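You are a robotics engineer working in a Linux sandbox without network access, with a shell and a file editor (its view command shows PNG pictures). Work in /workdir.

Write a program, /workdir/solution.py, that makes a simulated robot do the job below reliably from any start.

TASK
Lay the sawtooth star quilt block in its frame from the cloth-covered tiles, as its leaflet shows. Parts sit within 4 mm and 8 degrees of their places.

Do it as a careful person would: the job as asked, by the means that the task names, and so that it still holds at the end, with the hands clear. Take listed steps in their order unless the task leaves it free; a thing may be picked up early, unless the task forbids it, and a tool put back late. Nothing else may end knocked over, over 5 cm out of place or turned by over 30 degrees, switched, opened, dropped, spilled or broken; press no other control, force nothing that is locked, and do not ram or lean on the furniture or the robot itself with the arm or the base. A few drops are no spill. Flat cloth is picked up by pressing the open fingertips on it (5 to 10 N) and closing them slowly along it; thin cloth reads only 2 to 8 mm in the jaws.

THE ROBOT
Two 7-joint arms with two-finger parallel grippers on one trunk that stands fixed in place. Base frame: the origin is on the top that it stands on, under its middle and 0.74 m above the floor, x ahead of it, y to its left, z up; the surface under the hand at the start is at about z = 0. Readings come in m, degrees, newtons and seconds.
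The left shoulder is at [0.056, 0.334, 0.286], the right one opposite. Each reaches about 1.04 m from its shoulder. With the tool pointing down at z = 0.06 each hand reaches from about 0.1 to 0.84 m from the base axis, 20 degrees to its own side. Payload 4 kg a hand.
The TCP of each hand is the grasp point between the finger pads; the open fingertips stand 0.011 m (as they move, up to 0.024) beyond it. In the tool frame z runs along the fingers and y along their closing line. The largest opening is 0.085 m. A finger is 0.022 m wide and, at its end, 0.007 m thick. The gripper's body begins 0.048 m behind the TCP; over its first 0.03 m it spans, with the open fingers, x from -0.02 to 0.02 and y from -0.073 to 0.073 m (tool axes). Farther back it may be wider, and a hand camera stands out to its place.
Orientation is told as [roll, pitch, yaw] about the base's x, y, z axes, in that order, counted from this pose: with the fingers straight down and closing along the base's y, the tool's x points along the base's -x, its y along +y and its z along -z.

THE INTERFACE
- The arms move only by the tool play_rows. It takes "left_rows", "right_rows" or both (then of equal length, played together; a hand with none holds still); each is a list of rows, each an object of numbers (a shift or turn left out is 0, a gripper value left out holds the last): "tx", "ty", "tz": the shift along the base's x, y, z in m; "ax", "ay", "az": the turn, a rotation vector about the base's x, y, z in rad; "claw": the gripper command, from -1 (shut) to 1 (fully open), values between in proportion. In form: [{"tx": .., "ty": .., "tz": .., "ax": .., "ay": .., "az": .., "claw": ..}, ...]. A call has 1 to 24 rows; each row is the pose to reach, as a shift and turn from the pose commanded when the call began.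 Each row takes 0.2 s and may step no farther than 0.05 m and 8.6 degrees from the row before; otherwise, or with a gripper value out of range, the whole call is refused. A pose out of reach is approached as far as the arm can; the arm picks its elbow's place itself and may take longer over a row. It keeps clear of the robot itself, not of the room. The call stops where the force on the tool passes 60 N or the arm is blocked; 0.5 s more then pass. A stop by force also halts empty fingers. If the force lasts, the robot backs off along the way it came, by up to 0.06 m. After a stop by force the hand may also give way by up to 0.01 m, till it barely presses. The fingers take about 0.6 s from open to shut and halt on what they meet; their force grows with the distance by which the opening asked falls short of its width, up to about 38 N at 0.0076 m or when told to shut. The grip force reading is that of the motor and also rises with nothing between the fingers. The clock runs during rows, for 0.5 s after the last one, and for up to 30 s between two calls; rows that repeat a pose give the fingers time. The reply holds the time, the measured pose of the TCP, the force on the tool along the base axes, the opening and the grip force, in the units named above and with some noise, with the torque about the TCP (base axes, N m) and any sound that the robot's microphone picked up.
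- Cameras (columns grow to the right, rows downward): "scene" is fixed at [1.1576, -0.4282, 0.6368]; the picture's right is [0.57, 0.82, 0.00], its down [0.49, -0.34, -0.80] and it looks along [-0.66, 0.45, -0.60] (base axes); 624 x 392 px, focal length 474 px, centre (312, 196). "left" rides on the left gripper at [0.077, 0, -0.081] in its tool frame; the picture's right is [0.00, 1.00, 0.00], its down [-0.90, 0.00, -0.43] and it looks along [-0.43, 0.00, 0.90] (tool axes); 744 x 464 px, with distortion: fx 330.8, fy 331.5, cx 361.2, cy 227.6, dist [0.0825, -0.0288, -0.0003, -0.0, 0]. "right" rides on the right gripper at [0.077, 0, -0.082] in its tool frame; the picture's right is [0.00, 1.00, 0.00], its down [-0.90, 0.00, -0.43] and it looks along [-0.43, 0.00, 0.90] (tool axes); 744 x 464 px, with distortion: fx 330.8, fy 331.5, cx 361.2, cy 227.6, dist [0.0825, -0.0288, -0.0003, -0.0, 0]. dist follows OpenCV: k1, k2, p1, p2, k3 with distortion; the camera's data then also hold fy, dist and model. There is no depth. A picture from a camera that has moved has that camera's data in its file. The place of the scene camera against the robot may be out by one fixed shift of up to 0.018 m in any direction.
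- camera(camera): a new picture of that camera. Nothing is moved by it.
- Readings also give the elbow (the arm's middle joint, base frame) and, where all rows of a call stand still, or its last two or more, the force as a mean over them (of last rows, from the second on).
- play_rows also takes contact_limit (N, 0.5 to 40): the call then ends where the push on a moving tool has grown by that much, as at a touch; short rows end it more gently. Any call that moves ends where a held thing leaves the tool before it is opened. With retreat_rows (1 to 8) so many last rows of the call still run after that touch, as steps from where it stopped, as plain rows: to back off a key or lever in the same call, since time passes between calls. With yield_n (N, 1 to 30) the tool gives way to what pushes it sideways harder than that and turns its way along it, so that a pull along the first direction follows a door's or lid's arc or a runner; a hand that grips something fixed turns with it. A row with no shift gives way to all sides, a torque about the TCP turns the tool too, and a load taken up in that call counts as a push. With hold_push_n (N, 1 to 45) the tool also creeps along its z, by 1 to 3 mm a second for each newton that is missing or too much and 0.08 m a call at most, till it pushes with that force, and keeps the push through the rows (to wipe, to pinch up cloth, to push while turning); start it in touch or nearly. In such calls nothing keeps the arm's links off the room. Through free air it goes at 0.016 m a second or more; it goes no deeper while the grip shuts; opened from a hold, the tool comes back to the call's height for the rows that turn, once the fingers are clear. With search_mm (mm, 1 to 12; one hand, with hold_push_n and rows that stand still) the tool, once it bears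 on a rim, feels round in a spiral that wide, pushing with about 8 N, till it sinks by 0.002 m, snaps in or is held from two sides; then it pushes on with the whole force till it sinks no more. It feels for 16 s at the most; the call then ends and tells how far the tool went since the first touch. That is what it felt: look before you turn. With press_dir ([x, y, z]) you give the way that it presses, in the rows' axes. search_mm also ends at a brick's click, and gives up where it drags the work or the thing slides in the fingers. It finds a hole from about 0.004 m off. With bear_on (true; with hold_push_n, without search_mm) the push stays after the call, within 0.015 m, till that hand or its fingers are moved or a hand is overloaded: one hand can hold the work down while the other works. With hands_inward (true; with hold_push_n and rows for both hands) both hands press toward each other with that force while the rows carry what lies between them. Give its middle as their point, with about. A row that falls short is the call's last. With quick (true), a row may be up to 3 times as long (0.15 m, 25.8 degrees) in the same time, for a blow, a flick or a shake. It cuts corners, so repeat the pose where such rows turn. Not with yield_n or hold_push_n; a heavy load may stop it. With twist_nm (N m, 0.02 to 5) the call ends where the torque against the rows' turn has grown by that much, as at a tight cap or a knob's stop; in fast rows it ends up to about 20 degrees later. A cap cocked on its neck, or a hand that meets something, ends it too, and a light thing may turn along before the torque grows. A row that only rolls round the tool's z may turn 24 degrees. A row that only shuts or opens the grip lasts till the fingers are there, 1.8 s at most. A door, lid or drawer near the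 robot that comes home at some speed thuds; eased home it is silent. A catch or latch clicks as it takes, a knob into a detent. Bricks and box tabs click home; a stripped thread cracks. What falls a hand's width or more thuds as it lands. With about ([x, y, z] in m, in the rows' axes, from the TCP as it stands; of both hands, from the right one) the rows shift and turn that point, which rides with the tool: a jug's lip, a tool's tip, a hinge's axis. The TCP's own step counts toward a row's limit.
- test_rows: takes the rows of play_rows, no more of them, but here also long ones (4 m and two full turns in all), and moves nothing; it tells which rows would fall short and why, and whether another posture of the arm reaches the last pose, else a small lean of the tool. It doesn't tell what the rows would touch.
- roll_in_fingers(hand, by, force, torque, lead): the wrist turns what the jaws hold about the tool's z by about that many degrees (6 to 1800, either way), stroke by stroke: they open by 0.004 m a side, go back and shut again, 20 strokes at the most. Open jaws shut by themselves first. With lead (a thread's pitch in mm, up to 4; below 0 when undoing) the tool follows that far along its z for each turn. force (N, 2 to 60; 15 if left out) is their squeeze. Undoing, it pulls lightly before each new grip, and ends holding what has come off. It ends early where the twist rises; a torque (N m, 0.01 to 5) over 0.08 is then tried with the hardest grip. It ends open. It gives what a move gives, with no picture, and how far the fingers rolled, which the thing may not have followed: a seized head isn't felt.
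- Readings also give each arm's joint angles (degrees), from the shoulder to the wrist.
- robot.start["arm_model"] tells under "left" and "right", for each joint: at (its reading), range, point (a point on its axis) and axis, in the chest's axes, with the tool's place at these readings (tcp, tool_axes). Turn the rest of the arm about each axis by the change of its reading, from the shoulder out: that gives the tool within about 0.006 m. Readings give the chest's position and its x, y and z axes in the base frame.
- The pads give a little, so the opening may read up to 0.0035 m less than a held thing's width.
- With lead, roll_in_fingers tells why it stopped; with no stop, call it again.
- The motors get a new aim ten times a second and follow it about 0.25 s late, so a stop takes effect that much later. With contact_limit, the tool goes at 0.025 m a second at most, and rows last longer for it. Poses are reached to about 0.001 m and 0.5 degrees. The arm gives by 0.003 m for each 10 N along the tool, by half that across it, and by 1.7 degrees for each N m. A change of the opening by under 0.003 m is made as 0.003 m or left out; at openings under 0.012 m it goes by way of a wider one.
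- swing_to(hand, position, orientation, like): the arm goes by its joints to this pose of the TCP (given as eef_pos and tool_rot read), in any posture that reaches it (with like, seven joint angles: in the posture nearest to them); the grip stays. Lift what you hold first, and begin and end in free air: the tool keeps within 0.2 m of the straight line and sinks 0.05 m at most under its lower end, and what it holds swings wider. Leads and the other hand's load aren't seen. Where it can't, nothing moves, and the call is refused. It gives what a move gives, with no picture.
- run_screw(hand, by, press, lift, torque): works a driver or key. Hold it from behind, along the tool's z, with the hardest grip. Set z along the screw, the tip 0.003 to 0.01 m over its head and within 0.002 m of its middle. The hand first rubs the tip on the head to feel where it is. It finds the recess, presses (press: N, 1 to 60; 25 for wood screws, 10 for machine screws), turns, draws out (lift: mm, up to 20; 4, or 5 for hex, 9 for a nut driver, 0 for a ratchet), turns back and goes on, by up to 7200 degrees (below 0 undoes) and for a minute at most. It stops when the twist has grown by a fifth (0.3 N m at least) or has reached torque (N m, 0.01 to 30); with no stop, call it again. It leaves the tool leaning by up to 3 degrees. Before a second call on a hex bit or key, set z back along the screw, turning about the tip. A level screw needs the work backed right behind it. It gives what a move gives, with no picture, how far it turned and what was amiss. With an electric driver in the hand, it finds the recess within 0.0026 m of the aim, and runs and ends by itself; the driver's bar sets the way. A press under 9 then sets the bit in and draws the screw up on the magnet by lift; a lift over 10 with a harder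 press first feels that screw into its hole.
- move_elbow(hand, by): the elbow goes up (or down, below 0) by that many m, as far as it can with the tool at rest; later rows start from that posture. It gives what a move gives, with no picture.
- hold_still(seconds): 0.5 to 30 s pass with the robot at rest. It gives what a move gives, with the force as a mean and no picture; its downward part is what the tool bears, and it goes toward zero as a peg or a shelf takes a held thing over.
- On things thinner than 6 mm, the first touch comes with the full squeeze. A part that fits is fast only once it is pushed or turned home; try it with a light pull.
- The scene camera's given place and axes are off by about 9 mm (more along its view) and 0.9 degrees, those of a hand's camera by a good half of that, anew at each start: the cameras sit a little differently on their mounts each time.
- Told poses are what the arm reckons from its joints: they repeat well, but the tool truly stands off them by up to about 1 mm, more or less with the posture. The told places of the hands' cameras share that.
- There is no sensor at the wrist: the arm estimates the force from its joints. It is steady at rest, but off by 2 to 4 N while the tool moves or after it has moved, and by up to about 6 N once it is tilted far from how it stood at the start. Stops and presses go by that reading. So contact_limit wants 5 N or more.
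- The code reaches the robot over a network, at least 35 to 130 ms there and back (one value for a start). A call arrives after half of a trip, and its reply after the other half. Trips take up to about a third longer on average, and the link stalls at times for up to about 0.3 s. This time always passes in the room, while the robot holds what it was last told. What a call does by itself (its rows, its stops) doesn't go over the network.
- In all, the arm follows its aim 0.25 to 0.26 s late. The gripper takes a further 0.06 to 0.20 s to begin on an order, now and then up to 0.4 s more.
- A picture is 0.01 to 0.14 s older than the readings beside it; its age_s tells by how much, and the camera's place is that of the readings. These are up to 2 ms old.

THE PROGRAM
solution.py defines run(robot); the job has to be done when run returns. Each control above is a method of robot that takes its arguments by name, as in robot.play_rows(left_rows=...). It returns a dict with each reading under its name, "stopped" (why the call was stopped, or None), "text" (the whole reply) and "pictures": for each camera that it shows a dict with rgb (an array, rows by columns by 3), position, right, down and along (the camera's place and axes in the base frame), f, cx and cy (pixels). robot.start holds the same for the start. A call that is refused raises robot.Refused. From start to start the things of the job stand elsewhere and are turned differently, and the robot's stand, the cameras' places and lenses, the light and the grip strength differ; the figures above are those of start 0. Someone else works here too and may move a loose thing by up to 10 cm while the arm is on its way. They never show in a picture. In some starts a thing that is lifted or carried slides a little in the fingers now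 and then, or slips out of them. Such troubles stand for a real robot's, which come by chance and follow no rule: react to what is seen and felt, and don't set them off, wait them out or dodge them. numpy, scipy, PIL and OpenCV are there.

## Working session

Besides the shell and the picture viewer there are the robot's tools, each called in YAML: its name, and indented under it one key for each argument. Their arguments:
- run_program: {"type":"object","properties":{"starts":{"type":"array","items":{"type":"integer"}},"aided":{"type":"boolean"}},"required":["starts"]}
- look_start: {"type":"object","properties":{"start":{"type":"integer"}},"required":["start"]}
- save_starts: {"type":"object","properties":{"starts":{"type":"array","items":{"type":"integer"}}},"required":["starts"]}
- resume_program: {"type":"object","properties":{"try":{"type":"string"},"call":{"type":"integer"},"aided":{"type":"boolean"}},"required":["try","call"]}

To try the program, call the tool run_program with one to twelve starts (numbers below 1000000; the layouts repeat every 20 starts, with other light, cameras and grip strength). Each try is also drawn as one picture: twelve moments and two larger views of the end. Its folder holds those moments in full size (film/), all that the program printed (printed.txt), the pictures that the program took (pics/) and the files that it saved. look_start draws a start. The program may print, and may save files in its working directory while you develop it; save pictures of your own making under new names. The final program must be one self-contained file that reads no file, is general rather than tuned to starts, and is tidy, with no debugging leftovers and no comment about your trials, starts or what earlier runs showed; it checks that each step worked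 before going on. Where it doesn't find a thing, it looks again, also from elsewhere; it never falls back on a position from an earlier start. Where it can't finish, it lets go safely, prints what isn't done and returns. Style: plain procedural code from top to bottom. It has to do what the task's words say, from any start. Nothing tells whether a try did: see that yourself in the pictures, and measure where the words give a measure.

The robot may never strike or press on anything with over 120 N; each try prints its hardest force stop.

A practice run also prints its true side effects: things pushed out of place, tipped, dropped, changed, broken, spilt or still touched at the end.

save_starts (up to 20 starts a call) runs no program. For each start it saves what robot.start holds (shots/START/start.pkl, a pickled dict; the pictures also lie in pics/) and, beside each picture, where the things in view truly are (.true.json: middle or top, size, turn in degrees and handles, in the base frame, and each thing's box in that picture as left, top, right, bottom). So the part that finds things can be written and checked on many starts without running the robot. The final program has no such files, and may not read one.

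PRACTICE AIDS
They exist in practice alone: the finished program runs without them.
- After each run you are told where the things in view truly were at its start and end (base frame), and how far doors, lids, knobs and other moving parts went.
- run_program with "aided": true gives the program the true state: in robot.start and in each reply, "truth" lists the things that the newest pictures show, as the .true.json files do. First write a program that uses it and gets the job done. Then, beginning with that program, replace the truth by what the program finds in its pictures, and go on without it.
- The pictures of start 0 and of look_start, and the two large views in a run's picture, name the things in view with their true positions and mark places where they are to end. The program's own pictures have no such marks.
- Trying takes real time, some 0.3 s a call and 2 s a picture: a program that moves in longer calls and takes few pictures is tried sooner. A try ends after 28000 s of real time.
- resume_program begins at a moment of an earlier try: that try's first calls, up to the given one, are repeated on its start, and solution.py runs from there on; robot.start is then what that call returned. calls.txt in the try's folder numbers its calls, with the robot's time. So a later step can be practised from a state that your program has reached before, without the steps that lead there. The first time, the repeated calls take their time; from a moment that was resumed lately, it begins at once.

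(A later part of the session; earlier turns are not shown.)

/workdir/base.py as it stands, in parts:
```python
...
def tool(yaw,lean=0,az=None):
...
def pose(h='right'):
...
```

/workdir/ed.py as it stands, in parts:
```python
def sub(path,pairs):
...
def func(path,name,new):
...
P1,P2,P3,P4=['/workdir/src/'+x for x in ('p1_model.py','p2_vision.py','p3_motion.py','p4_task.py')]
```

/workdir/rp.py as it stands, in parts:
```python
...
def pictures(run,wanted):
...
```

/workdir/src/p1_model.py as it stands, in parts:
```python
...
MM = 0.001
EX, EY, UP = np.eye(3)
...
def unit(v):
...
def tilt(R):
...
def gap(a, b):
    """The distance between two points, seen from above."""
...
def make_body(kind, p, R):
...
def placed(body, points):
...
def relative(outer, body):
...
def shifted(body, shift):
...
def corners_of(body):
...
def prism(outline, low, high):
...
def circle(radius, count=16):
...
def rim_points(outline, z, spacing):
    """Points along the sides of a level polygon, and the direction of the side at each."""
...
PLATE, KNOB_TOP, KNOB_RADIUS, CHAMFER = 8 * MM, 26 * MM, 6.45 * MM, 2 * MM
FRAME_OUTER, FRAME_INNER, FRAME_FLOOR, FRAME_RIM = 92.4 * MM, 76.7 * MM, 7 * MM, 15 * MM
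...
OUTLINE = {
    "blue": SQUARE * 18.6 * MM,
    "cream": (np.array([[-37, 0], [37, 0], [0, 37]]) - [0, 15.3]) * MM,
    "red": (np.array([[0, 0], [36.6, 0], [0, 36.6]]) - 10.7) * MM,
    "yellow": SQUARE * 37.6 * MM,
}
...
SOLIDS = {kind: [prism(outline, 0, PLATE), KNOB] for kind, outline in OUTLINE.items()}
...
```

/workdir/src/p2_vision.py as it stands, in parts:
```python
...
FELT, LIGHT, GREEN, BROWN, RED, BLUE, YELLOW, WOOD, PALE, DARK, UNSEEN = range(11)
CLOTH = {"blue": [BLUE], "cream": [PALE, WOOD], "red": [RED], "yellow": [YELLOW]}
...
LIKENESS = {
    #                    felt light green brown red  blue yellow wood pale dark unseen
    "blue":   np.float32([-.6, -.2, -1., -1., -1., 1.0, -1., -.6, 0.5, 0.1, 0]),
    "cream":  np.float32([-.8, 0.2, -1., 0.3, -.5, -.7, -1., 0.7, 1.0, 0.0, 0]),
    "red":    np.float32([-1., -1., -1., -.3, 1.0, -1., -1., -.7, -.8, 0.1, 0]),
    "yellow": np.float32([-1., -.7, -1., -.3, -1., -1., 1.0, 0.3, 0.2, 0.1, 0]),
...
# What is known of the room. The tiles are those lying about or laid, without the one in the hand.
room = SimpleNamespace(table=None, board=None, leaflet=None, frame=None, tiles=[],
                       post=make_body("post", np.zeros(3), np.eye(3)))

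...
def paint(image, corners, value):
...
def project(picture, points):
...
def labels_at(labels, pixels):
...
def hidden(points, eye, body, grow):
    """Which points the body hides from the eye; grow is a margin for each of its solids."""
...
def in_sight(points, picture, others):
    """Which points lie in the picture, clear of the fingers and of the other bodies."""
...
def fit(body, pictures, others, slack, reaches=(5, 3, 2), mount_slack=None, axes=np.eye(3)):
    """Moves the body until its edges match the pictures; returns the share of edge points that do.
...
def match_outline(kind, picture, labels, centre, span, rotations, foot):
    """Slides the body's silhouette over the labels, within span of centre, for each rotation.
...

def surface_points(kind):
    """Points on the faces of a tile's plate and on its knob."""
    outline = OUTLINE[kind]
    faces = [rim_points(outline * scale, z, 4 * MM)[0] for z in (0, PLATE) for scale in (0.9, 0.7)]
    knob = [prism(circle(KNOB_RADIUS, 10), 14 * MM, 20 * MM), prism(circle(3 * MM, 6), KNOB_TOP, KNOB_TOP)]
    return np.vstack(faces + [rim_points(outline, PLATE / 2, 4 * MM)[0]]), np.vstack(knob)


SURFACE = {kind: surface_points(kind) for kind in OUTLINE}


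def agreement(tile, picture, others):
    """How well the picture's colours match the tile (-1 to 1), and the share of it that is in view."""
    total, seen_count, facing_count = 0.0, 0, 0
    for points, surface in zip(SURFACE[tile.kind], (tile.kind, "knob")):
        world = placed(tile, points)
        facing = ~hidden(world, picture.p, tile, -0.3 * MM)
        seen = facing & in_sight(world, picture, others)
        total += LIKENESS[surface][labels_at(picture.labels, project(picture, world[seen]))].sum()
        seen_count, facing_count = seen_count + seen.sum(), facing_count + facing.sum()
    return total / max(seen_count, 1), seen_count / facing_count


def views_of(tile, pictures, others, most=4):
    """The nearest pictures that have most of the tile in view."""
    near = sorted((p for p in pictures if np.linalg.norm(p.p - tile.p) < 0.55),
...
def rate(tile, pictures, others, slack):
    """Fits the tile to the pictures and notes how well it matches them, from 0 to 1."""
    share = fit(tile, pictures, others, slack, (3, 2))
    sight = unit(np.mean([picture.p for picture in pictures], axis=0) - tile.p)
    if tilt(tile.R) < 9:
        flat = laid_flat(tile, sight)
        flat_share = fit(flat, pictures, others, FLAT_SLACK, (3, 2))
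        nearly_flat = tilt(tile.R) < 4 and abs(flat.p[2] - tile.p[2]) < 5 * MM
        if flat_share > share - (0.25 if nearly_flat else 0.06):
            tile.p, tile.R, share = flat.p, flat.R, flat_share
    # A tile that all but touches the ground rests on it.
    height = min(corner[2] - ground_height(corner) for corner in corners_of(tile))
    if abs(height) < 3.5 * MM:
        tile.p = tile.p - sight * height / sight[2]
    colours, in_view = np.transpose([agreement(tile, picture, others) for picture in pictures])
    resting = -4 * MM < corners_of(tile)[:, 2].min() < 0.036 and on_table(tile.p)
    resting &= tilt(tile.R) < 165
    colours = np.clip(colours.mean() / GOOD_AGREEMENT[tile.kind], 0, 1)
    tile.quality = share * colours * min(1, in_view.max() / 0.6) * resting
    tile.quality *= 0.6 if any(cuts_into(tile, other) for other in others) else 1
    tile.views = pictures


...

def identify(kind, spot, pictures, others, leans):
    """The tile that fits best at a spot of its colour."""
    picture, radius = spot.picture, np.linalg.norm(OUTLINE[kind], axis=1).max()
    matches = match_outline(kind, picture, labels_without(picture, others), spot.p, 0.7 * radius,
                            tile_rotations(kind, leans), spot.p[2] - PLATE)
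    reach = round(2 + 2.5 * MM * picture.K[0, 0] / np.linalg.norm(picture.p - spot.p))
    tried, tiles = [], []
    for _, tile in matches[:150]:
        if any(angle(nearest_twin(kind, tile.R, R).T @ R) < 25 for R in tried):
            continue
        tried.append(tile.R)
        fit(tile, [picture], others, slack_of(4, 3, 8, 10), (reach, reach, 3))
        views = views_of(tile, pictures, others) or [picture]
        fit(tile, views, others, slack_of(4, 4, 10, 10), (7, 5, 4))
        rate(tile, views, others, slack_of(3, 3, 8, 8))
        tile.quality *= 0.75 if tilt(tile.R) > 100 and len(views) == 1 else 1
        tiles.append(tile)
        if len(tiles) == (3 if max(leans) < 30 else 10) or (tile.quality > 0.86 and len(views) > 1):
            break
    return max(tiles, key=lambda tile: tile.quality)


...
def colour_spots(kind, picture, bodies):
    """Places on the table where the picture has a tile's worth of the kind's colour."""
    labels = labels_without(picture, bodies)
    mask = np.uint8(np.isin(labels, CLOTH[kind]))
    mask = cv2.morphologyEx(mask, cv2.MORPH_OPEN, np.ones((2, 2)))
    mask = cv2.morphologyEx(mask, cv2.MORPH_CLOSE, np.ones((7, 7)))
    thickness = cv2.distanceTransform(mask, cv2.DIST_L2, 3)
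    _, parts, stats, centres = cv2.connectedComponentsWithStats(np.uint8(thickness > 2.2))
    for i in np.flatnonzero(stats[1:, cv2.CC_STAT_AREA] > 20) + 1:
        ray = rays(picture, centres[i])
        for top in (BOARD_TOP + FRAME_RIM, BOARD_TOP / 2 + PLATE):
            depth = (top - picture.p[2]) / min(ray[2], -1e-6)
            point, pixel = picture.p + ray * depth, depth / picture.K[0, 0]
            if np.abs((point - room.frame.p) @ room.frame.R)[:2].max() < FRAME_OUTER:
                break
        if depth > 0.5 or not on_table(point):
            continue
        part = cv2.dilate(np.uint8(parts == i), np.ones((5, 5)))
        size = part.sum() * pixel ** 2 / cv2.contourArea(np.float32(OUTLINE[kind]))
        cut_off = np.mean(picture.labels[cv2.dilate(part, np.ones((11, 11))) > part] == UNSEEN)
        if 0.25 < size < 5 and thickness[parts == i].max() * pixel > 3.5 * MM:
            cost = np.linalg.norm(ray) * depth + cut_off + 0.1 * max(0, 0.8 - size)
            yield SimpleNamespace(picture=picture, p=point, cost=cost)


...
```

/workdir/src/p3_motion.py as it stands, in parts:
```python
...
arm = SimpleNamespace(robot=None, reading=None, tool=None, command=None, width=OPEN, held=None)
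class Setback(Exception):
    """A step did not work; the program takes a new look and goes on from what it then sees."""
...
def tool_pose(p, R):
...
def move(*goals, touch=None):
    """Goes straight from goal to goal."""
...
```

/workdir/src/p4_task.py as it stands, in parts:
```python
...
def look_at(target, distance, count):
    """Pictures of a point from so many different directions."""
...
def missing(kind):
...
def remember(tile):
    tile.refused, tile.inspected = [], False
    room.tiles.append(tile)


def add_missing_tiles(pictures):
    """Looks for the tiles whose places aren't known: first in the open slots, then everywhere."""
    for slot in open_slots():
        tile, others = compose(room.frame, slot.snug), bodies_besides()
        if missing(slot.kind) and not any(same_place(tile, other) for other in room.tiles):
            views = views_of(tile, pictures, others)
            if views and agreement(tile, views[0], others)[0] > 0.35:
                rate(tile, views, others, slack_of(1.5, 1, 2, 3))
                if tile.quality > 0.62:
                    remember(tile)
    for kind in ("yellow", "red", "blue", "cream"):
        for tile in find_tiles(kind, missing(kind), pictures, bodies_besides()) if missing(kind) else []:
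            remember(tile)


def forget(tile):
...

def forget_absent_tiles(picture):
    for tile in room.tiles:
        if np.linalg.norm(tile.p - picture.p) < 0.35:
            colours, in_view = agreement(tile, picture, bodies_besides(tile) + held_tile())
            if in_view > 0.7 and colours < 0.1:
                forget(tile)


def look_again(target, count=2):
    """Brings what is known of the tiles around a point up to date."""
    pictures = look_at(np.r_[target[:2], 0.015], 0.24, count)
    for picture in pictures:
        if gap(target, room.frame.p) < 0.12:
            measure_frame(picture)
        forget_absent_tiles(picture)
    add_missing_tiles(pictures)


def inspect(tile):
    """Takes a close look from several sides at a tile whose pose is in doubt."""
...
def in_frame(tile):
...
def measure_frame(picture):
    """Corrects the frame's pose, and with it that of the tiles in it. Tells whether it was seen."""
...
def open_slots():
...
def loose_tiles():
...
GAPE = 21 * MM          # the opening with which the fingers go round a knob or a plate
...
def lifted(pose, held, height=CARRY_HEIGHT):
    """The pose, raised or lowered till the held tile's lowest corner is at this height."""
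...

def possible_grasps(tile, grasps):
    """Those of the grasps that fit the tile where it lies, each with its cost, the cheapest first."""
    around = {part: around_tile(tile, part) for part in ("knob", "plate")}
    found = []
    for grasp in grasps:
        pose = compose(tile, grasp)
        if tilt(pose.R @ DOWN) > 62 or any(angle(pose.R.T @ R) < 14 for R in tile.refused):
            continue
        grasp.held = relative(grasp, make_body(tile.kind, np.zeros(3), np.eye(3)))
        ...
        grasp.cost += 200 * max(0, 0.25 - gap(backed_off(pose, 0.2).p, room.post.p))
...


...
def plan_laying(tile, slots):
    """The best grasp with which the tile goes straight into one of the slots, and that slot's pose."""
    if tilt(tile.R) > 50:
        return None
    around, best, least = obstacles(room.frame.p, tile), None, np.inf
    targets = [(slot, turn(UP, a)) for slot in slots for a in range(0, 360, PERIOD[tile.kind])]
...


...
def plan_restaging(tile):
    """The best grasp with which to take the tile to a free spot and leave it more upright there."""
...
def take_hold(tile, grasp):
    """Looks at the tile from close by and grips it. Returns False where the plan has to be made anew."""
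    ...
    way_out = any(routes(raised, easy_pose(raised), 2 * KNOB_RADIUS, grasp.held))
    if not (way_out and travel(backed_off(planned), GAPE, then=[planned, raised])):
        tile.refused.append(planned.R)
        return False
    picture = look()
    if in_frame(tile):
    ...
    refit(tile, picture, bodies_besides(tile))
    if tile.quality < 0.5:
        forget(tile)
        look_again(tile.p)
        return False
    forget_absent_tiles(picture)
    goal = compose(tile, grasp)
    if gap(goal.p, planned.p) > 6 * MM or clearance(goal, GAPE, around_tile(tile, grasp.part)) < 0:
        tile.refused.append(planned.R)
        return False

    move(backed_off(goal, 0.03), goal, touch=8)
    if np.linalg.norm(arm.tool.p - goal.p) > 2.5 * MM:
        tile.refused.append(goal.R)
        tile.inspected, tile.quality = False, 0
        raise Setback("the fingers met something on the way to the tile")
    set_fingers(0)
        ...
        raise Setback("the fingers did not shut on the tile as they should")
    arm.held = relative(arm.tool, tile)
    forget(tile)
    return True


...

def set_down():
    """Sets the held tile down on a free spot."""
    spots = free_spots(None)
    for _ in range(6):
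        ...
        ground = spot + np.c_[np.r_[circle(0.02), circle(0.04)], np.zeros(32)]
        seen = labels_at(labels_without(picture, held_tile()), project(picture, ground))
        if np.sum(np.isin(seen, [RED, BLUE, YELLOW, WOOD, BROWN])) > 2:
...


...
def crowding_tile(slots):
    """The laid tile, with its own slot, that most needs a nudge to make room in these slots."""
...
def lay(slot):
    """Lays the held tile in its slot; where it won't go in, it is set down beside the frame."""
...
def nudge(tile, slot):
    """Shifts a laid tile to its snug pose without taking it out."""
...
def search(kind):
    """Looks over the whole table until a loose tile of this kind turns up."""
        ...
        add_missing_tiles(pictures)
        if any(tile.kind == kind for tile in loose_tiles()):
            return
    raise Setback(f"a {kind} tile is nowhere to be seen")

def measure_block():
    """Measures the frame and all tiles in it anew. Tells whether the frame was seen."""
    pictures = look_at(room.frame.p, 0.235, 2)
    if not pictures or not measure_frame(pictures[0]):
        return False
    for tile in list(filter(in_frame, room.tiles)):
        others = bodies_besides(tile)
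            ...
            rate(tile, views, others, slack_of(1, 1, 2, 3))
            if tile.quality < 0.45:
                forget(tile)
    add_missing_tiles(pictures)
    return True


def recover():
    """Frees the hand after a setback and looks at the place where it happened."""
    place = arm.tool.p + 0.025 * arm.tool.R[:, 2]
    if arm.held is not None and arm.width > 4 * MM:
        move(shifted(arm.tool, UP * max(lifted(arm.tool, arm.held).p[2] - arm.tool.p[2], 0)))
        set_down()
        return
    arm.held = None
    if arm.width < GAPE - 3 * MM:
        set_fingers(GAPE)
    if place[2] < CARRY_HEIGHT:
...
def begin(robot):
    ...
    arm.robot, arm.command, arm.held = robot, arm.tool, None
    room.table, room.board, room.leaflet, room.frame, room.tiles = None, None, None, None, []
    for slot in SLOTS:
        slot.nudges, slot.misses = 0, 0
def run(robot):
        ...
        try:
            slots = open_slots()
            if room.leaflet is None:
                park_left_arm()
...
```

```bash
cd /workdir && cp -r src src_012 && cat > e6.py <<'EOF'
exec(open('ed.py').read())
sub(P2,[
("""room = SimpleNamespace(table=None, board=None, leaflet=None, frame=None, tiles=[],
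                       post=make_body("post", np.zeros(3), np.eye(3)))""",
"""# Also noted: the grasps that have failed, and whether something may have shifted the tiles in the frame.
room = SimpleNamespace(table=None, board=None, leaflet=None, frame=None, tiles=[], failed=[], disturbed=False,
                       post=make_body("post", np.zeros(3), np.eye(3)))"""),
("corners_of(tile)[:, 2].min() < 0.036","corners_of(tile)[:, 2].min() < 0.045"),
("""    matches = match_outline(kind, picture, labels_without(picture, others), spot.p,""","""    matches = match_outline(kind, picture, labels_without(picture, others, kind), spot.p,"""),
("""        tried.append(tile.R)
        fit(tile, [picture], others,""","""        tried.append(tile.R)
        if gap(tile.p, room.frame.p) < 1.5 * FRAME_OUTER:
            tile = at_best_height(tile, picture, pictures, others)
        fit(tile, [picture], others,"""),
("""def identify(kind,""",'''def at_best_height(tile, picture, pictures, others):
    """Raises the tile along one picture's line of sight to where the other pictures show its colours best."""
    sight = (picture.p - tile.p) / (picture.p[2] - tile.p[2])
    views = [view for view in views_of(tile, pictures, []) if view is not picture]
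    rise = max(np.arange(0, 28, 4.5) * MM, key=lambda rise: -3 * rise + sum(
        np.prod(agreement(shifted(tile, rise * sight), view, others)) for view in views))
    return shifted(tile, rise * sight)


def identify(kind,'''),
("""    labels = labels_without(picture, bodies)
    mask""","""    labels = labels_without(picture, bodies, kind)
    mask"""),
])
func(P2,'labels_without','''
def labels_without(picture, bodies, sought=None):
    """The picture's labels with the given bodies blanked out; of the frame, only its walls.

    The strong colour of a sought kind of tile stays where it shows in front of the frame or of other kinds.
    """
    mask = np.zeros_like(picture.labels)
    for body in sorted(bodies, key=lambda body: body.kind in (sought, "leaflet")):
        for solid in SOLIDS[body.kind][:4]:
            corners = placed(body, solid)
            if body.kind == "leaflet" or ((corners - picture.p) @ picture.R[:, 2]).min() > 0.01:
                paint(mask, project(picture, corners), 2 if body.kind in (sought, "leaflet") else 1)
    mask = cv2.dilate(mask, np.ones((3, 3)))
    in_front = np.isin(picture.labels, [colour for colour in CLOTH.get(sought, []) if colour != WOOD])
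    return np.where(mask > in_front, UNSEEN, picture.labels)
''')
func(P2,'surface_points','''
def surface_points(kind):
    """Points on a tile's plate with the normals there, and the same for its knob, whose normals are left at 0."""
    outline = OUTLINE[kind]
    face = np.vstack([rim_points(outline * scale, 0, 4 * MM)[0] for scale in (0.9, 0.7)])
    side, along = rim_points(outline, PLATE / 2, 4 * MM)
    normals = np.r_[np.tile(-UP, (len(face), 1)), np.tile(UP, (len(face), 1)), np.cross(along, UP)]
    knob = np.r_[prism(circle(KNOB_RADIUS, 10), 14 * MM, 20 * MM), prism(circle(3 * MM, 6), KNOB_TOP, KNOB_TOP)]
    return (np.r_[face, face + PLATE * UP, side], normals), (knob, 0 * knob)
''')
func(P2,'agreement','''
def agreement(tile, picture, others):
    """How well the picture's colours match the tile (-1 to 1), and the share of it that is in view."""
    total, seen_area, area = 0.0, 0.0, 0.0
    sight = unit((picture.p - tile.p) @ tile.R)
    for (points, normals), surface in zip(SURFACE[tile.kind], (tile.kind, "knob")):
        world = placed(tile, points)
        weight = np.where(normals.any(axis=1), np.maximum(normals @ sight, 0), 0.7)
        weight *= ~hidden(world, picture.p, tile, -0.3 * MM)
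        seen = weight * in_sight(world, picture, others)
        total += LIKENESS[surface][labels_at(picture.labels, project(picture, world))] @ seen
        seen_area, area = seen_area + seen.sum(), area + weight.sum()
    return total / max(seen_area, 1), seen_area / area
''')
sub(P4,[
("    tile.refused, tile.inspected = [], False\n","    tile.inspected = False\n"),
('''def forget_absent_tiles(picture):
    for tile in room.tiles:
''','''def forget_absent_tiles(picture):
    """Forgets the loose tiles that the picture shows to be gone; the laid ones may only be covered."""
    for tile in loose_tiles():
'''),
("""    pictures = look_at(np.r_[target[:2], 0.015], 0.24, count)
    for picture in pictures:
        if gap(target, room.frame.p) < 0.12:
            measure_frame(picture)
""","""    pictures = look_at(np.r_[target[:2], 0.015], 0.24, 2)
    for picture in pictures:
        if gap(target, room.frame.p) < 0.12:
            measure_frame(picture)
"""),
("def look_again(target, count=2):","def look_again(target):"),
("""def possible_grasps(tile, grasps):""",'''def note_failure(tile, pose):
    room.failed.append(tool_pose(tile.p, pose.R))


def failures_at(tile):
    """The tool rotations in which a grasp has failed where the tile lies."""
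    return [failure.R for failure in room.failed if gap(failure.p, tile.p) < 0.012]


def forget_failures(tile):
    room.failed = [failure for failure in room.failed if gap(failure.p, tile.p) >= 0.012]


def possible_grasps(tile, grasps):'''),
("""    found = []
    for grasp in grasps:""","""    found, failed = [], failures_at(tile)
    for grasp in grasps:"""),
("for R in tile.refused):","for R in failed):"),
("""then=[planned, raised])):
        tile.refused.append(planned.R)
        return False
""","""then=[planned, raised])):
        note_failure(tile, planned)
        return False
"""),
("""    if tile.quality < 0.5:
        forget(tile)
""","""    if tile.quality < 0.5:
        note_failure(tile, planned)
        forget(tile)
"""),
("""grasp.part)) < 0:
        tile.refused.append(planned.R)
""","""grasp.part)) < 0:
        note_failure(tile, planned)
"""),
("""> 2.5 * MM:
        tile.refused.append(goal.R)
        tile.inspected, tile.quality = False, 0
        raise Setback("the fingers met""","""> 2.5 * MM:
        note_failure(tile, goal)
        forget(tile)
        raise Setback("the fingers met"""),
("""        tile.refused.append(goal.R)
        tile.inspected, tile.quality = False, 0
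        raise Setback("the fingers did not""","""        note_failure(tile, goal)
        forget(tile)
        raise Setback("the fingers did not"""),
("""    arm.held = relative(arm.tool, tile)
    forget(tile)
""","""    arm.held = relative(arm.tool, tile)
    forget(tile)
    forget_failures(tile)
"""),
("""    set_down()
    measure_block()
""","""    room.disturbed = True
    set_down()
"""),
("""            if tile.quality < 0.45:
                forget(tile)
    add_missing_tiles(pictures)
    return True
""","""            if tile.quality < 0.45:
                forget(tile)
    add_missing_tiles(pictures)
    room.disturbed = False
    return True
"""),
("""    arm.held = None
    if arm.width < GAPE - 3 * MM:""","""    arm.held = None
    room.disturbed |= gap(place, room.frame.p) < 0.2
    if arm.width < GAPE - 3 * MM:"""),
("""    room.table, room.board, room.leaflet, room.frame, room.tiles = None, None, None, None, []
""","""    vars(room).update(table=None, board=None, leaflet=None, frame=None, tiles=[], failed=[], disturbed=False)
"""),
("""            slots = open_slots()
            if room.leaflet is None:""","""            slots, strays = open_slots(), list(filter(in_frame, loose_tiles()))
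            if room.leaflet is None:"""),
("""                recover()
            elif slots:
                work_on([slot for slot in slots if slot.kind == slots[0].kind])
            else:
                done = measure_block() and not open_slots()
""","""                recover()
            elif strays:
                room.disturbed = True
                take_one(strays, [])
            elif slots and not room.disturbed:
                work_on([slot for slot in slots if slot.kind == slots[0].kind])
            else:
                measure_block()
                done = not open_slots()
"""),
])
func(P4,'work_on','''
def take_one(tiles, slots):
    """Lays one of the tiles in one of the slots, or else takes it to a free spot; one in doubt is inspected first."""
    for tile in sorted(tiles, key=lambda tile: (len(failures_at(tile)) // 6, -tile.p[2] * in_frame(tile),
                                                gap(tile.p, arm.tool.p))):
        if not tile.inspected and (tile.quality < 0.7 or tilt(tile.R) > 40):
            inspect(tile)
            return
        grasp, slot = plan_laying(tile, slots) or (plan_restaging(tile), None)
        if grasp is not None:
            if take_hold(tile, grasp):
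                move(*(shifted(arm.command, rise * MM * UP) for rise in (4, 14)), lifted(arm.command, arm.held))
                if slot is None:
                    set_down()
                else:
                    lay(slot)
            return
    for tile in tiles:
        forget_failures(tile)
        tile.inspected, tile.quality = False, 0
    raise Setback(f"no {tiles[0].kind} tile can be taken")


def work_on(slots):
    """Takes one step toward filling these slots: looks for a tile, makes room for it, or takes it."""
    tiles = [tile for tile in loose_tiles() if tile.kind == slots[0].kind]
    crowding = crowding_tile(slots)
    if not tiles:
        search(slots[0].kind)
    elif crowding:
        nudge(*crowding)
    else:
        take_one(tiles, slots)
''')
sub(P4,[
("""    if tilt(tile.R) > 50:
        return None
    around, best""","""    if tilt(tile.R) > 50 or not slots:
        return None
    around, best"""),
("""        if any(tile.kind == kind for tile in loose_tiles()):
            return
""","""        if any(tile.kind == kind for tile in loose_tiles()) or not missing(kind):
            return
"""),
('''    """Measures the frame and all tiles in it anew. Tells whether the frame was seen."""''','''    """Measures the frame and all tiles in it anew."""'''),
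("""    if not pictures or not measure_frame(pictures[0]):
        return False
""","""    if not any(measure_frame(picture) for picture in pictures):
        raise Setback("the frame is not to be seen")
"""),
("""    room.disturbed = False
    return True
""","""    room.disturbed = False
"""),
])
EOF
python e6.py && grep -n "refused" src/*.py; grep -n "def lifted" -A4 src/p4_task.py
```

```text
src/p3_motion.py:71:        raise Setback(f"{control} was refused: {refusal}") from None
219:def lifted(pose, held, height=CARRY_HEIGHT):
220-    """The pose, raised or lowered till the held tile's lowest corner is at this height."""
221-    return shifted(pose, UP * (height - corners_of(compose(pose, held))[:, 2].min()))
222-
223-
```

```bash
cd /workdir && ls && wc -l src/*.py tail.py && cat build.sh && cat tail.py
```

```text
base.py
build.sh
dev.py
dim.py
e1.py
e2.py
e3.py
e4.py
e5.py
e6.py
ed.py
ev.sh
fin.py
lg.sh
mont.py
pics
replay.py
rp.py
runs
shots
solution.py
src
src_010
src_012
start0
t1.py
t10.py
t11.py
t12.py
t13.py
t14.py
t2.py
t20.py
t21.py
t22.py
t23.py
t24.py
t25.py
t26.py
t27.py
t28.py
t29.py
t3.py
t30.py
t31.py
t32.py
t33.py
t34.py
t35.py
t36.py
t4.py
t40.py
t41.py
t42.py
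t43.py
t44.py
t45.py
t46.py
t47.py
t48.py
t5.py
t6.py
t7.py
t8.py
t9.py
tail.py
truths.txt
v
  176 src/p1_model.py
  636 src/p2_vision.py
  238 src/p3_motion.py
  685 src/p4_task.py
  160 tail.py
 1895 total
#!/bin/bash
# build.sh [final]
cd /workdir
if [ "$1" = final ]; then cat src/p*.py > solution.py; else cat src/p*.py tail.py > solution.py; fi
python -c "import ast;ast.parse(open('solution.py').read())" && wc -l solution.py


# ================================================================ development logging
import pickle, time, traceback
_log = None
_t0 = time.time()


def L(*a):
    t = arm.reading["time"] if arm.reading else 0
    print(f"[{t:7.1f} n{_rec.n if _rec else 0:4d} pic{_rec.pics if _rec else 0:3d}]", *a, file=_log, flush=True)


def B(b):
    if b is None:
        return "None"
    s = f"{b.kind}({b.p[0]*1000:.1f},{b.p[1]*1000:.1f},{b.p[2]*1000:.1f}"
    if b.kind == "tool":
        lean, yaw = lean_and_yaw(b.R)
        return s + f" yaw{yaw:.0f} lean{np.linalg.norm(lean):.0f})"
    Rl = levelled(b.R) if tilt(b.R) < 170 else b.R
    return s + f" yaw{np.degrees(np.arctan2(Rl[1,0], Rl[0,0])):.1f} tilt{tilt(b.R):.1f}" + (f" q{b.quality:.2f}" if hasattr(b, "quality") else "") + ")"


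def S(v):
    if isinstance(v, SimpleNamespace) and hasattr(v, "kind"):
        return B(v)
    if isinstance(v, SimpleNamespace):
        return "<ns>"
    if isinstance(v, (list, tuple)):
        return "[" + ",".join(S(x) for x in v[:4]) + ("..%d" % len(v) if len(v) > 4 else "") + "]"
    if isinstance(v, np.ndarray):
        return str(np.round(v, 4).tolist())
    if isinstance(v, float):
        return f"{v:.4g}"
    return str(v)


class _Rec:
    def __init__(self, robot):
        self.robot, self.start, self.Refused, self.n, self.pics = robot, robot.start, robot.Refused, 0, 0
        self.file = None if getattr(robot, "replay", False) is True else open("replies.pkl", "wb")
        self.dump("start", {}, robot.start)

    def dump(self, name, kw, reply):
        if self.file is None:
            return
        r = reply
        if isinstance(reply, dict):
            r = dict(reply)
            if name in ("camera", "start"):
                r["pictures"] = {k: dict(v, rgb=cv2.imencode(".png", v["rgb"])[1].tobytes()) for k, v in reply["pictures"].items()}
            else:
                r["pictures"] = {}
        pickle.dump((name, kw, r), self.file)
        self.file.flush()

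    def __getattr__(self, name):
        def call(**kw):
            self.n += 1
            self.pics += name == "camera"
            try:
                reply = getattr(self.robot, name)(**kw)
            except self.Refused as e:
                self.dump(name, kw, str(e))
                L("   REFUSED", name, str(e)[:300])
                raise
            self.dump(name, kw, reply)
            if name == "test_rows" and "every row is in reach" not in reply["text"]:
                L("   test_rows:", reply["text"][:400].replace("\n", " "))
            if name == "play_rows":
                f = reply["right_contact_force"]
                if reply["stopped"] or np.linalg.norm(f) > 8:
                    L("   stop:", reply["stopped"], "F", f, "at", reply["right_eef_pos"])
                if "sound" in reply["text"].lower() or "thud" in reply["text"].lower() or "hear" in reply["text"].lower():
                    L("   TEXT:", reply["text"][:300].replace("\n", " "))
            return reply
        return call


_rec, _depth, _cases = None, [0], None
_develop = develop


def develop(*a):
    picture = _develop(*a)
    picture.number = _rec.pics
    return picture


def _light(v):
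    if isinstance(v, SimpleNamespace):
        if hasattr(v, "rgb"):
            return v.number
        return SimpleNamespace(**{k: _light(x) for k, x in vars(v).items()})
    return [_light(x) for x in v] if isinstance(v, list) else v


def _wrap(name, after=None):
    inner = globals()[name]

    def outer(*a, **k):
        pad = "  " * _depth[0]
        L(pad + ">", name, *[S(x) for x in a])
        _depth[0] += 1
        if name in ("measure_held_tile", "confirm", "measure_frame", "take_hold", "add_missing_tiles", "lay", "set_down", "measure_block", "work_on"):
            pickle.dump(dict(name=name, n=_rec.n, pic=_rec.pics, args=[_light(x) for x in a], held=_light(arm.held), tool=_light(arm.tool),
                             room={k: _light(v) for k, v in vars(room).items()}, camera=dict(vars(camera))), _cases)
            _cases.flush()
        t = time.process_time()
        try:
            r = inner(*a, **k)
        except Setback as e:
            L(pad + "!", name, "Setback:", e)
            raise
        finally:
            _depth[0] -= 1
        L(pad + "<", name, S(r), after(*a) if after else "", f"cpu{time.process_time() - t:.1f}")
        return r
    globals()[name] = outer


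def _held(*a):
    h = arm.held
    return "" if h is None else f"held p{np.round(h.p * 1000, 1).tolist()} r{np.round(rotvec(h.R), 1).tolist()} world {B(held_tile()[0])} w{arm.width * 1000:.1f}"


def _own(tile, *a):
    return B(tile) + (" inframe " + B(relative(room.frame, tile)) if in_frame(tile) else "")


for _name, _after in dict(
        find_and_calibrate=lambda: f"{B(room.frame)} cam {S(camera.shift)} {S(rotvec(camera.twist))}",
        add_missing_tiles=lambda *a: f"{len(room.tiles)} tiles: " + " ".join(B(t) for t in loose_tiles()),
        look_again=None, inspect=None, measure_frame=lambda *a: B(room.frame), plan_laying=None, plan_restaging=None,
        nudge=None, seat=None, crowding_tile=None, measure_block=lambda: " ".join(B(relative(room.frame, t)) + f"{t.quality:.2f}" for t in room.tiles if in_frame(t)),
        take_hold=lambda t, g: B(t) + " " + _held(), measure_held_tile=_held, let_go=None, confirm=_own, set_down=None, roomiest_shift=None,
        lay=None, work_on=None, search=None, check_block=None, recover=None, withdraw=None, forget=None,
        travel=lambda *a: B(arm.tool), move=lambda *a: B(arm.tool) + f" F{arm.reading['right_contact_force']}").items():
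    if _name in globals():
        _wrap(_name, _after)
_run = run


def run(robot):
    global _log, _rec, _cases
    _cases = open(robot.casename if getattr(robot, "replay", False) is True else "cases.pkl", "wb")
    _log = open(getattr(robot, "logname", "log.txt") if getattr(robot, "replay", False) is True else "log.txt", "w")
    _rec = _Rec(robot)
    try:
        _run(_rec)
    except BaseException:
        L(traceback.format_exc())
        raise
    finally:
        if room.frame is not None:
            L("END", B(room.frame), "board", B(room.board), "leaflet", B(room.leaflet))
            for t in room.tiles:
                L("   ", _own(t))
        L("real seconds", time.time() - _t0)
```

```bash
cd /workdir && cat src/p1_model.py
```

```text
"""Lays the sawtooth star quilt block in its frame, with the right arm and its hand camera.

Lengths are in metres and angles in degrees. A body (the frame, a tile, the leaflet) has a kind,
a position p and a rotation R; a tile's origin lies in its bottom face, on the axis of its knob.
"""
from itertools import islice, product
from types import SimpleNamespace

import cv2
import numpy as np
from scipy.linalg import block_diag
from scipy.spatial import ConvexHull
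from scipy.spatial.transform import Rotation

MM = 0.001
EX, EY, UP = np.eye(3)


# ---------------------------------------------------------------- geometry

def unit(v):
    return v / (np.linalg.norm(v, axis=-1, keepdims=True) + 1e-12)


def turn(axis, degrees):
    return Rotation.from_rotvec(np.multiply(axis, degrees), degrees=True).as_matrix()


def rotvec(R):
    return Rotation.from_matrix(R).as_rotvec(degrees=True)


def angle(R):
    return np.degrees(np.arccos(np.clip((np.trace(R) - 1) / 2, -1, 1)))


def tilt(R):
    return np.degrees(np.arccos(np.clip(R[2, 2], -1, 1)))


def levelled(R):
    """The nearest rotation whose z axis points up."""
    return turn(unit(np.cross(R[:, 2], UP)), tilt(R)) @ R


def gap(a, b):
    """The distance between two points, seen from above."""
    return np.hypot(a[0] - b[0], a[1] - b[1])


def make_body(kind, p, R):
    return SimpleNamespace(kind=kind, p=np.array(p, float), R=np.array(R, float))


def placed(body, points):
    return points @ body.R.T + body.p


def compose(outer, inner):
    """The body inner, given in the axes of outer, in the axes that outer is given in."""
    return make_body(inner.kind, placed(outer, inner.p), outer.R @ inner.R)


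def relative(outer, body):
    return make_body(body.kind, (body.p - outer.p) @ outer.R, outer.R.T @ body.R)


def shifted(body, shift):
    return make_body(body.kind, body.p + shift, body.R)


def corners_of(body):
    return placed(body, CORNERS[body.kind])


def prism(outline, low, high):
    return np.array([[x, y, z] for z in (low, high) for x, y in outline])


def circle(radius, count=16):
    a = np.arange(count) * 2 * np.pi / count
    return radius * np.c_[np.cos(a), np.sin(a)]


def rim_points(outline, z, spacing):
    """Points along the sides of a level polygon, and the direction of the side at each."""
    points, directions = [], []
    for a, b in zip(outline, np.roll(outline, -1, axis=0)):
        count = int(np.ceil(np.linalg.norm(b - a) / spacing))
        points += [np.r_[a + (b - a) * (i + 0.5) / count, z] for i in range(count)]
        directions += [np.r_[unit(b - a), 0]] * count
    return np.array(points), np.array(directions)


# ---------------------------------------------------------------- the things of the job

PLATE, KNOB_TOP, KNOB_RADIUS, CHAMFER = 8 * MM, 26 * MM, 6.45 * MM, 2 * MM
FRAME_OUTER, FRAME_INNER, FRAME_FLOOR, FRAME_RIM = 92.4 * MM, 76.7 * MM, 7 * MM, 15 * MM
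BOARD_HALF, BOARD_TOP = np.array([0.43, 0.14]), 8 * MM
CARD_HALF, CARD_LENGTH, CARD_LEAN, CARD_FOOT, CARD_DEPTH = 0.21, 0.297, 60, 6 * MM, 0.19

SQUARE = np.array([[-1, -1], [1, -1], [1, 1], [-1, 1]], float)
OUTLINE = {
    "blue": SQUARE * 18.6 * MM,
    "cream": (np.array([[-37, 0], [37, 0], [0, 37]]) - [0, 15.3]) * MM,
    "red": (np.array([[0, 0], [36.6, 0], [0, 36.6]]) - 10.7) * MM,
    "yellow": SQUARE * 37.6 * MM,
}
COUNT = {"blue": 4, "cream": 4, "red": 8, "yellow": 1}
PERIOD = {"blue": 90, "cream": 360, "red": 360, "yellow": 90, "frame": 90}

KNOB = np.r_[prism(circle(KNOB_RADIUS), PLATE, KNOB_TOP - CHAMFER),
             prism(circle(KNOB_RADIUS - CHAMFER), KNOB_TOP - CHAMFER, KNOB_TOP)[16:]]
WALL = prism([(FRAME_INNER, -FRAME_OUTER), (FRAME_OUTER, -FRAME_OUTER),
              (FRAME_OUTER, FRAME_OUTER), (FRAME_INNER, FRAME_OUTER)], 0, FRAME_RIM)
CARD = make_body("card", CARD_FOOT * UP, turn(EX, CARD_LEAN))
CARD_OUTLINE = (SQUARE + [0, 1]) * [CARD_HALF, CARD_LENGTH / 2]

# Each kind is a set of convex solids, given by their corners.
SOLIDS = {kind: [prism(outline, 0, PLATE), KNOB] for kind, outline in OUTLINE.items()}
SOLIDS["frame"] = [WALL @ turn(UP, a).T for a in (0, 90, 180, 270)]
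SOLIDS["frame"].append(prism(SQUARE * FRAME_OUTER, 0, FRAME_FLOOR))
SOLIDS["leaflet"] = [np.r_[placed(CARD, np.c_[CARD_OUTLINE, np.zeros(4)]),
                           np.c_[(SQUARE + [0, 1]) * [CARD_HALF, CARD_DEPTH / 2], np.zeros(4)]]]
SOLIDS["board"] = [prism(SQUARE * BOARD_HALF, 0, BOARD_TOP)]
SOLIDS["post"] = [prism(circle(0.06), 0, 0.12), prism(circle(0.045), 0.12, 0.5)]
CORNERS = {kind: np.vstack(solids) for kind, solids in SOLIDS.items()}
PLANES = {kind: [np.unique(ConvexHull(s).equations.round(6), axis=0) for s in solids]
          for kind, solids in SOLIDS.items()}

# The sharp edges of each kind, as points and directions.
EDGES = {kind: np.hstack([rim_points(outline, z, 2.5 * MM) for z in (0, PLATE)])
         for kind, outline in OUTLINE.items()}
EDGES["frame"] = np.hstack([rim_points(SQUARE * half, z, 4 * MM) for half, z in (
    (FRAME_OUTER, 0), (FRAME_OUTER, FRAME_RIM), (FRAME_INNER, FRAME_RIM))])
EDGES["leaflet"] = np.array(rim_points(CARD_OUTLINE, 0, 4 * MM)) @ CARD.R.T + [[CARD.p], [0 * UP]]


def finger_reach(width):
    """How far the fingertips stand beyond the TCP at this opening."""
    return np.sqrt((57.2 * MM) ** 2 - (width / 2 - 5 * MM) ** 2) - 32.6 * MM


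# Points that stand for each kind as an obstacle.
CLOUD = {kind: np.vstack([EDGES[kind][0], SOLIDS[kind][0]] +
                         [rim_points(outline * scale, z, 4 * MM)[0] for z in (0, PLATE) for scale in (0.5, 0.75)])
         for kind, outline in OUTLINE.items()}
KNOB_CLOUD = np.vstack([prism(circle(KNOB_RADIUS), z * MM, (z + 3) * MM) for z in (11, 18)] + [KNOB])
CLOUD = {kind: np.r_[cloud, KNOB_CLOUD] for kind, cloud in CLOUD.items()}
CLOUD["frame"], CLOUD["leaflet"] = EDGES["frame"][0], EDGES["leaflet"][0]
CLOUD["board"] = rim_points(SQUARE * BOARD_HALF, BOARD_TOP, 5 * MM)[0]
CLOUD["post"] = np.vstack([prism(circle(0.06 if z < 0.12 else 0.045, 24), z, z + 0.01)
                           for z in np.arange(0, 0.5, 0.02)])


def block_slots():
    """The places of the tiles in the frame's axes, in the leaflet's order.

    A slot's snug pose lies a little toward the frame's walls, which leaves room for later tiles.
    """
    cell = 38 * MM
    inradius = cell * (1 - np.sqrt(0.5))
    quarter = [("blue", -1.5 * cell, -1.5 * cell, 0, (-0.9, -0.9)),
               ("cream", 0, -2 * cell + np.sqrt(2) * inradius, 0, (0, -1.0)),
               ("red", inradius - cell, -inradius - cell, -90, (-0.7, -1.4)),
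               ("red", cell - inradius, -inradius - cell, 180, (0.7, -1.4))]
    slots = []
    for kind, x, y, yaw, nudge in quarter + [("yellow", 0, 0, 0, (0, 0))]:
        for side in (0,) if kind == "yellow" else (0, 90, 180, 270):
            slot = make_body(kind, turn(UP, side) @ [x, y, FRAME_FLOOR], turn(UP, side + yaw))
            slot.snug = shifted(slot, turn(UP, side) @ [*nudge, 0] * MM)
            slots.append(slot)
    return slots


SLOTS = block_slots()
```

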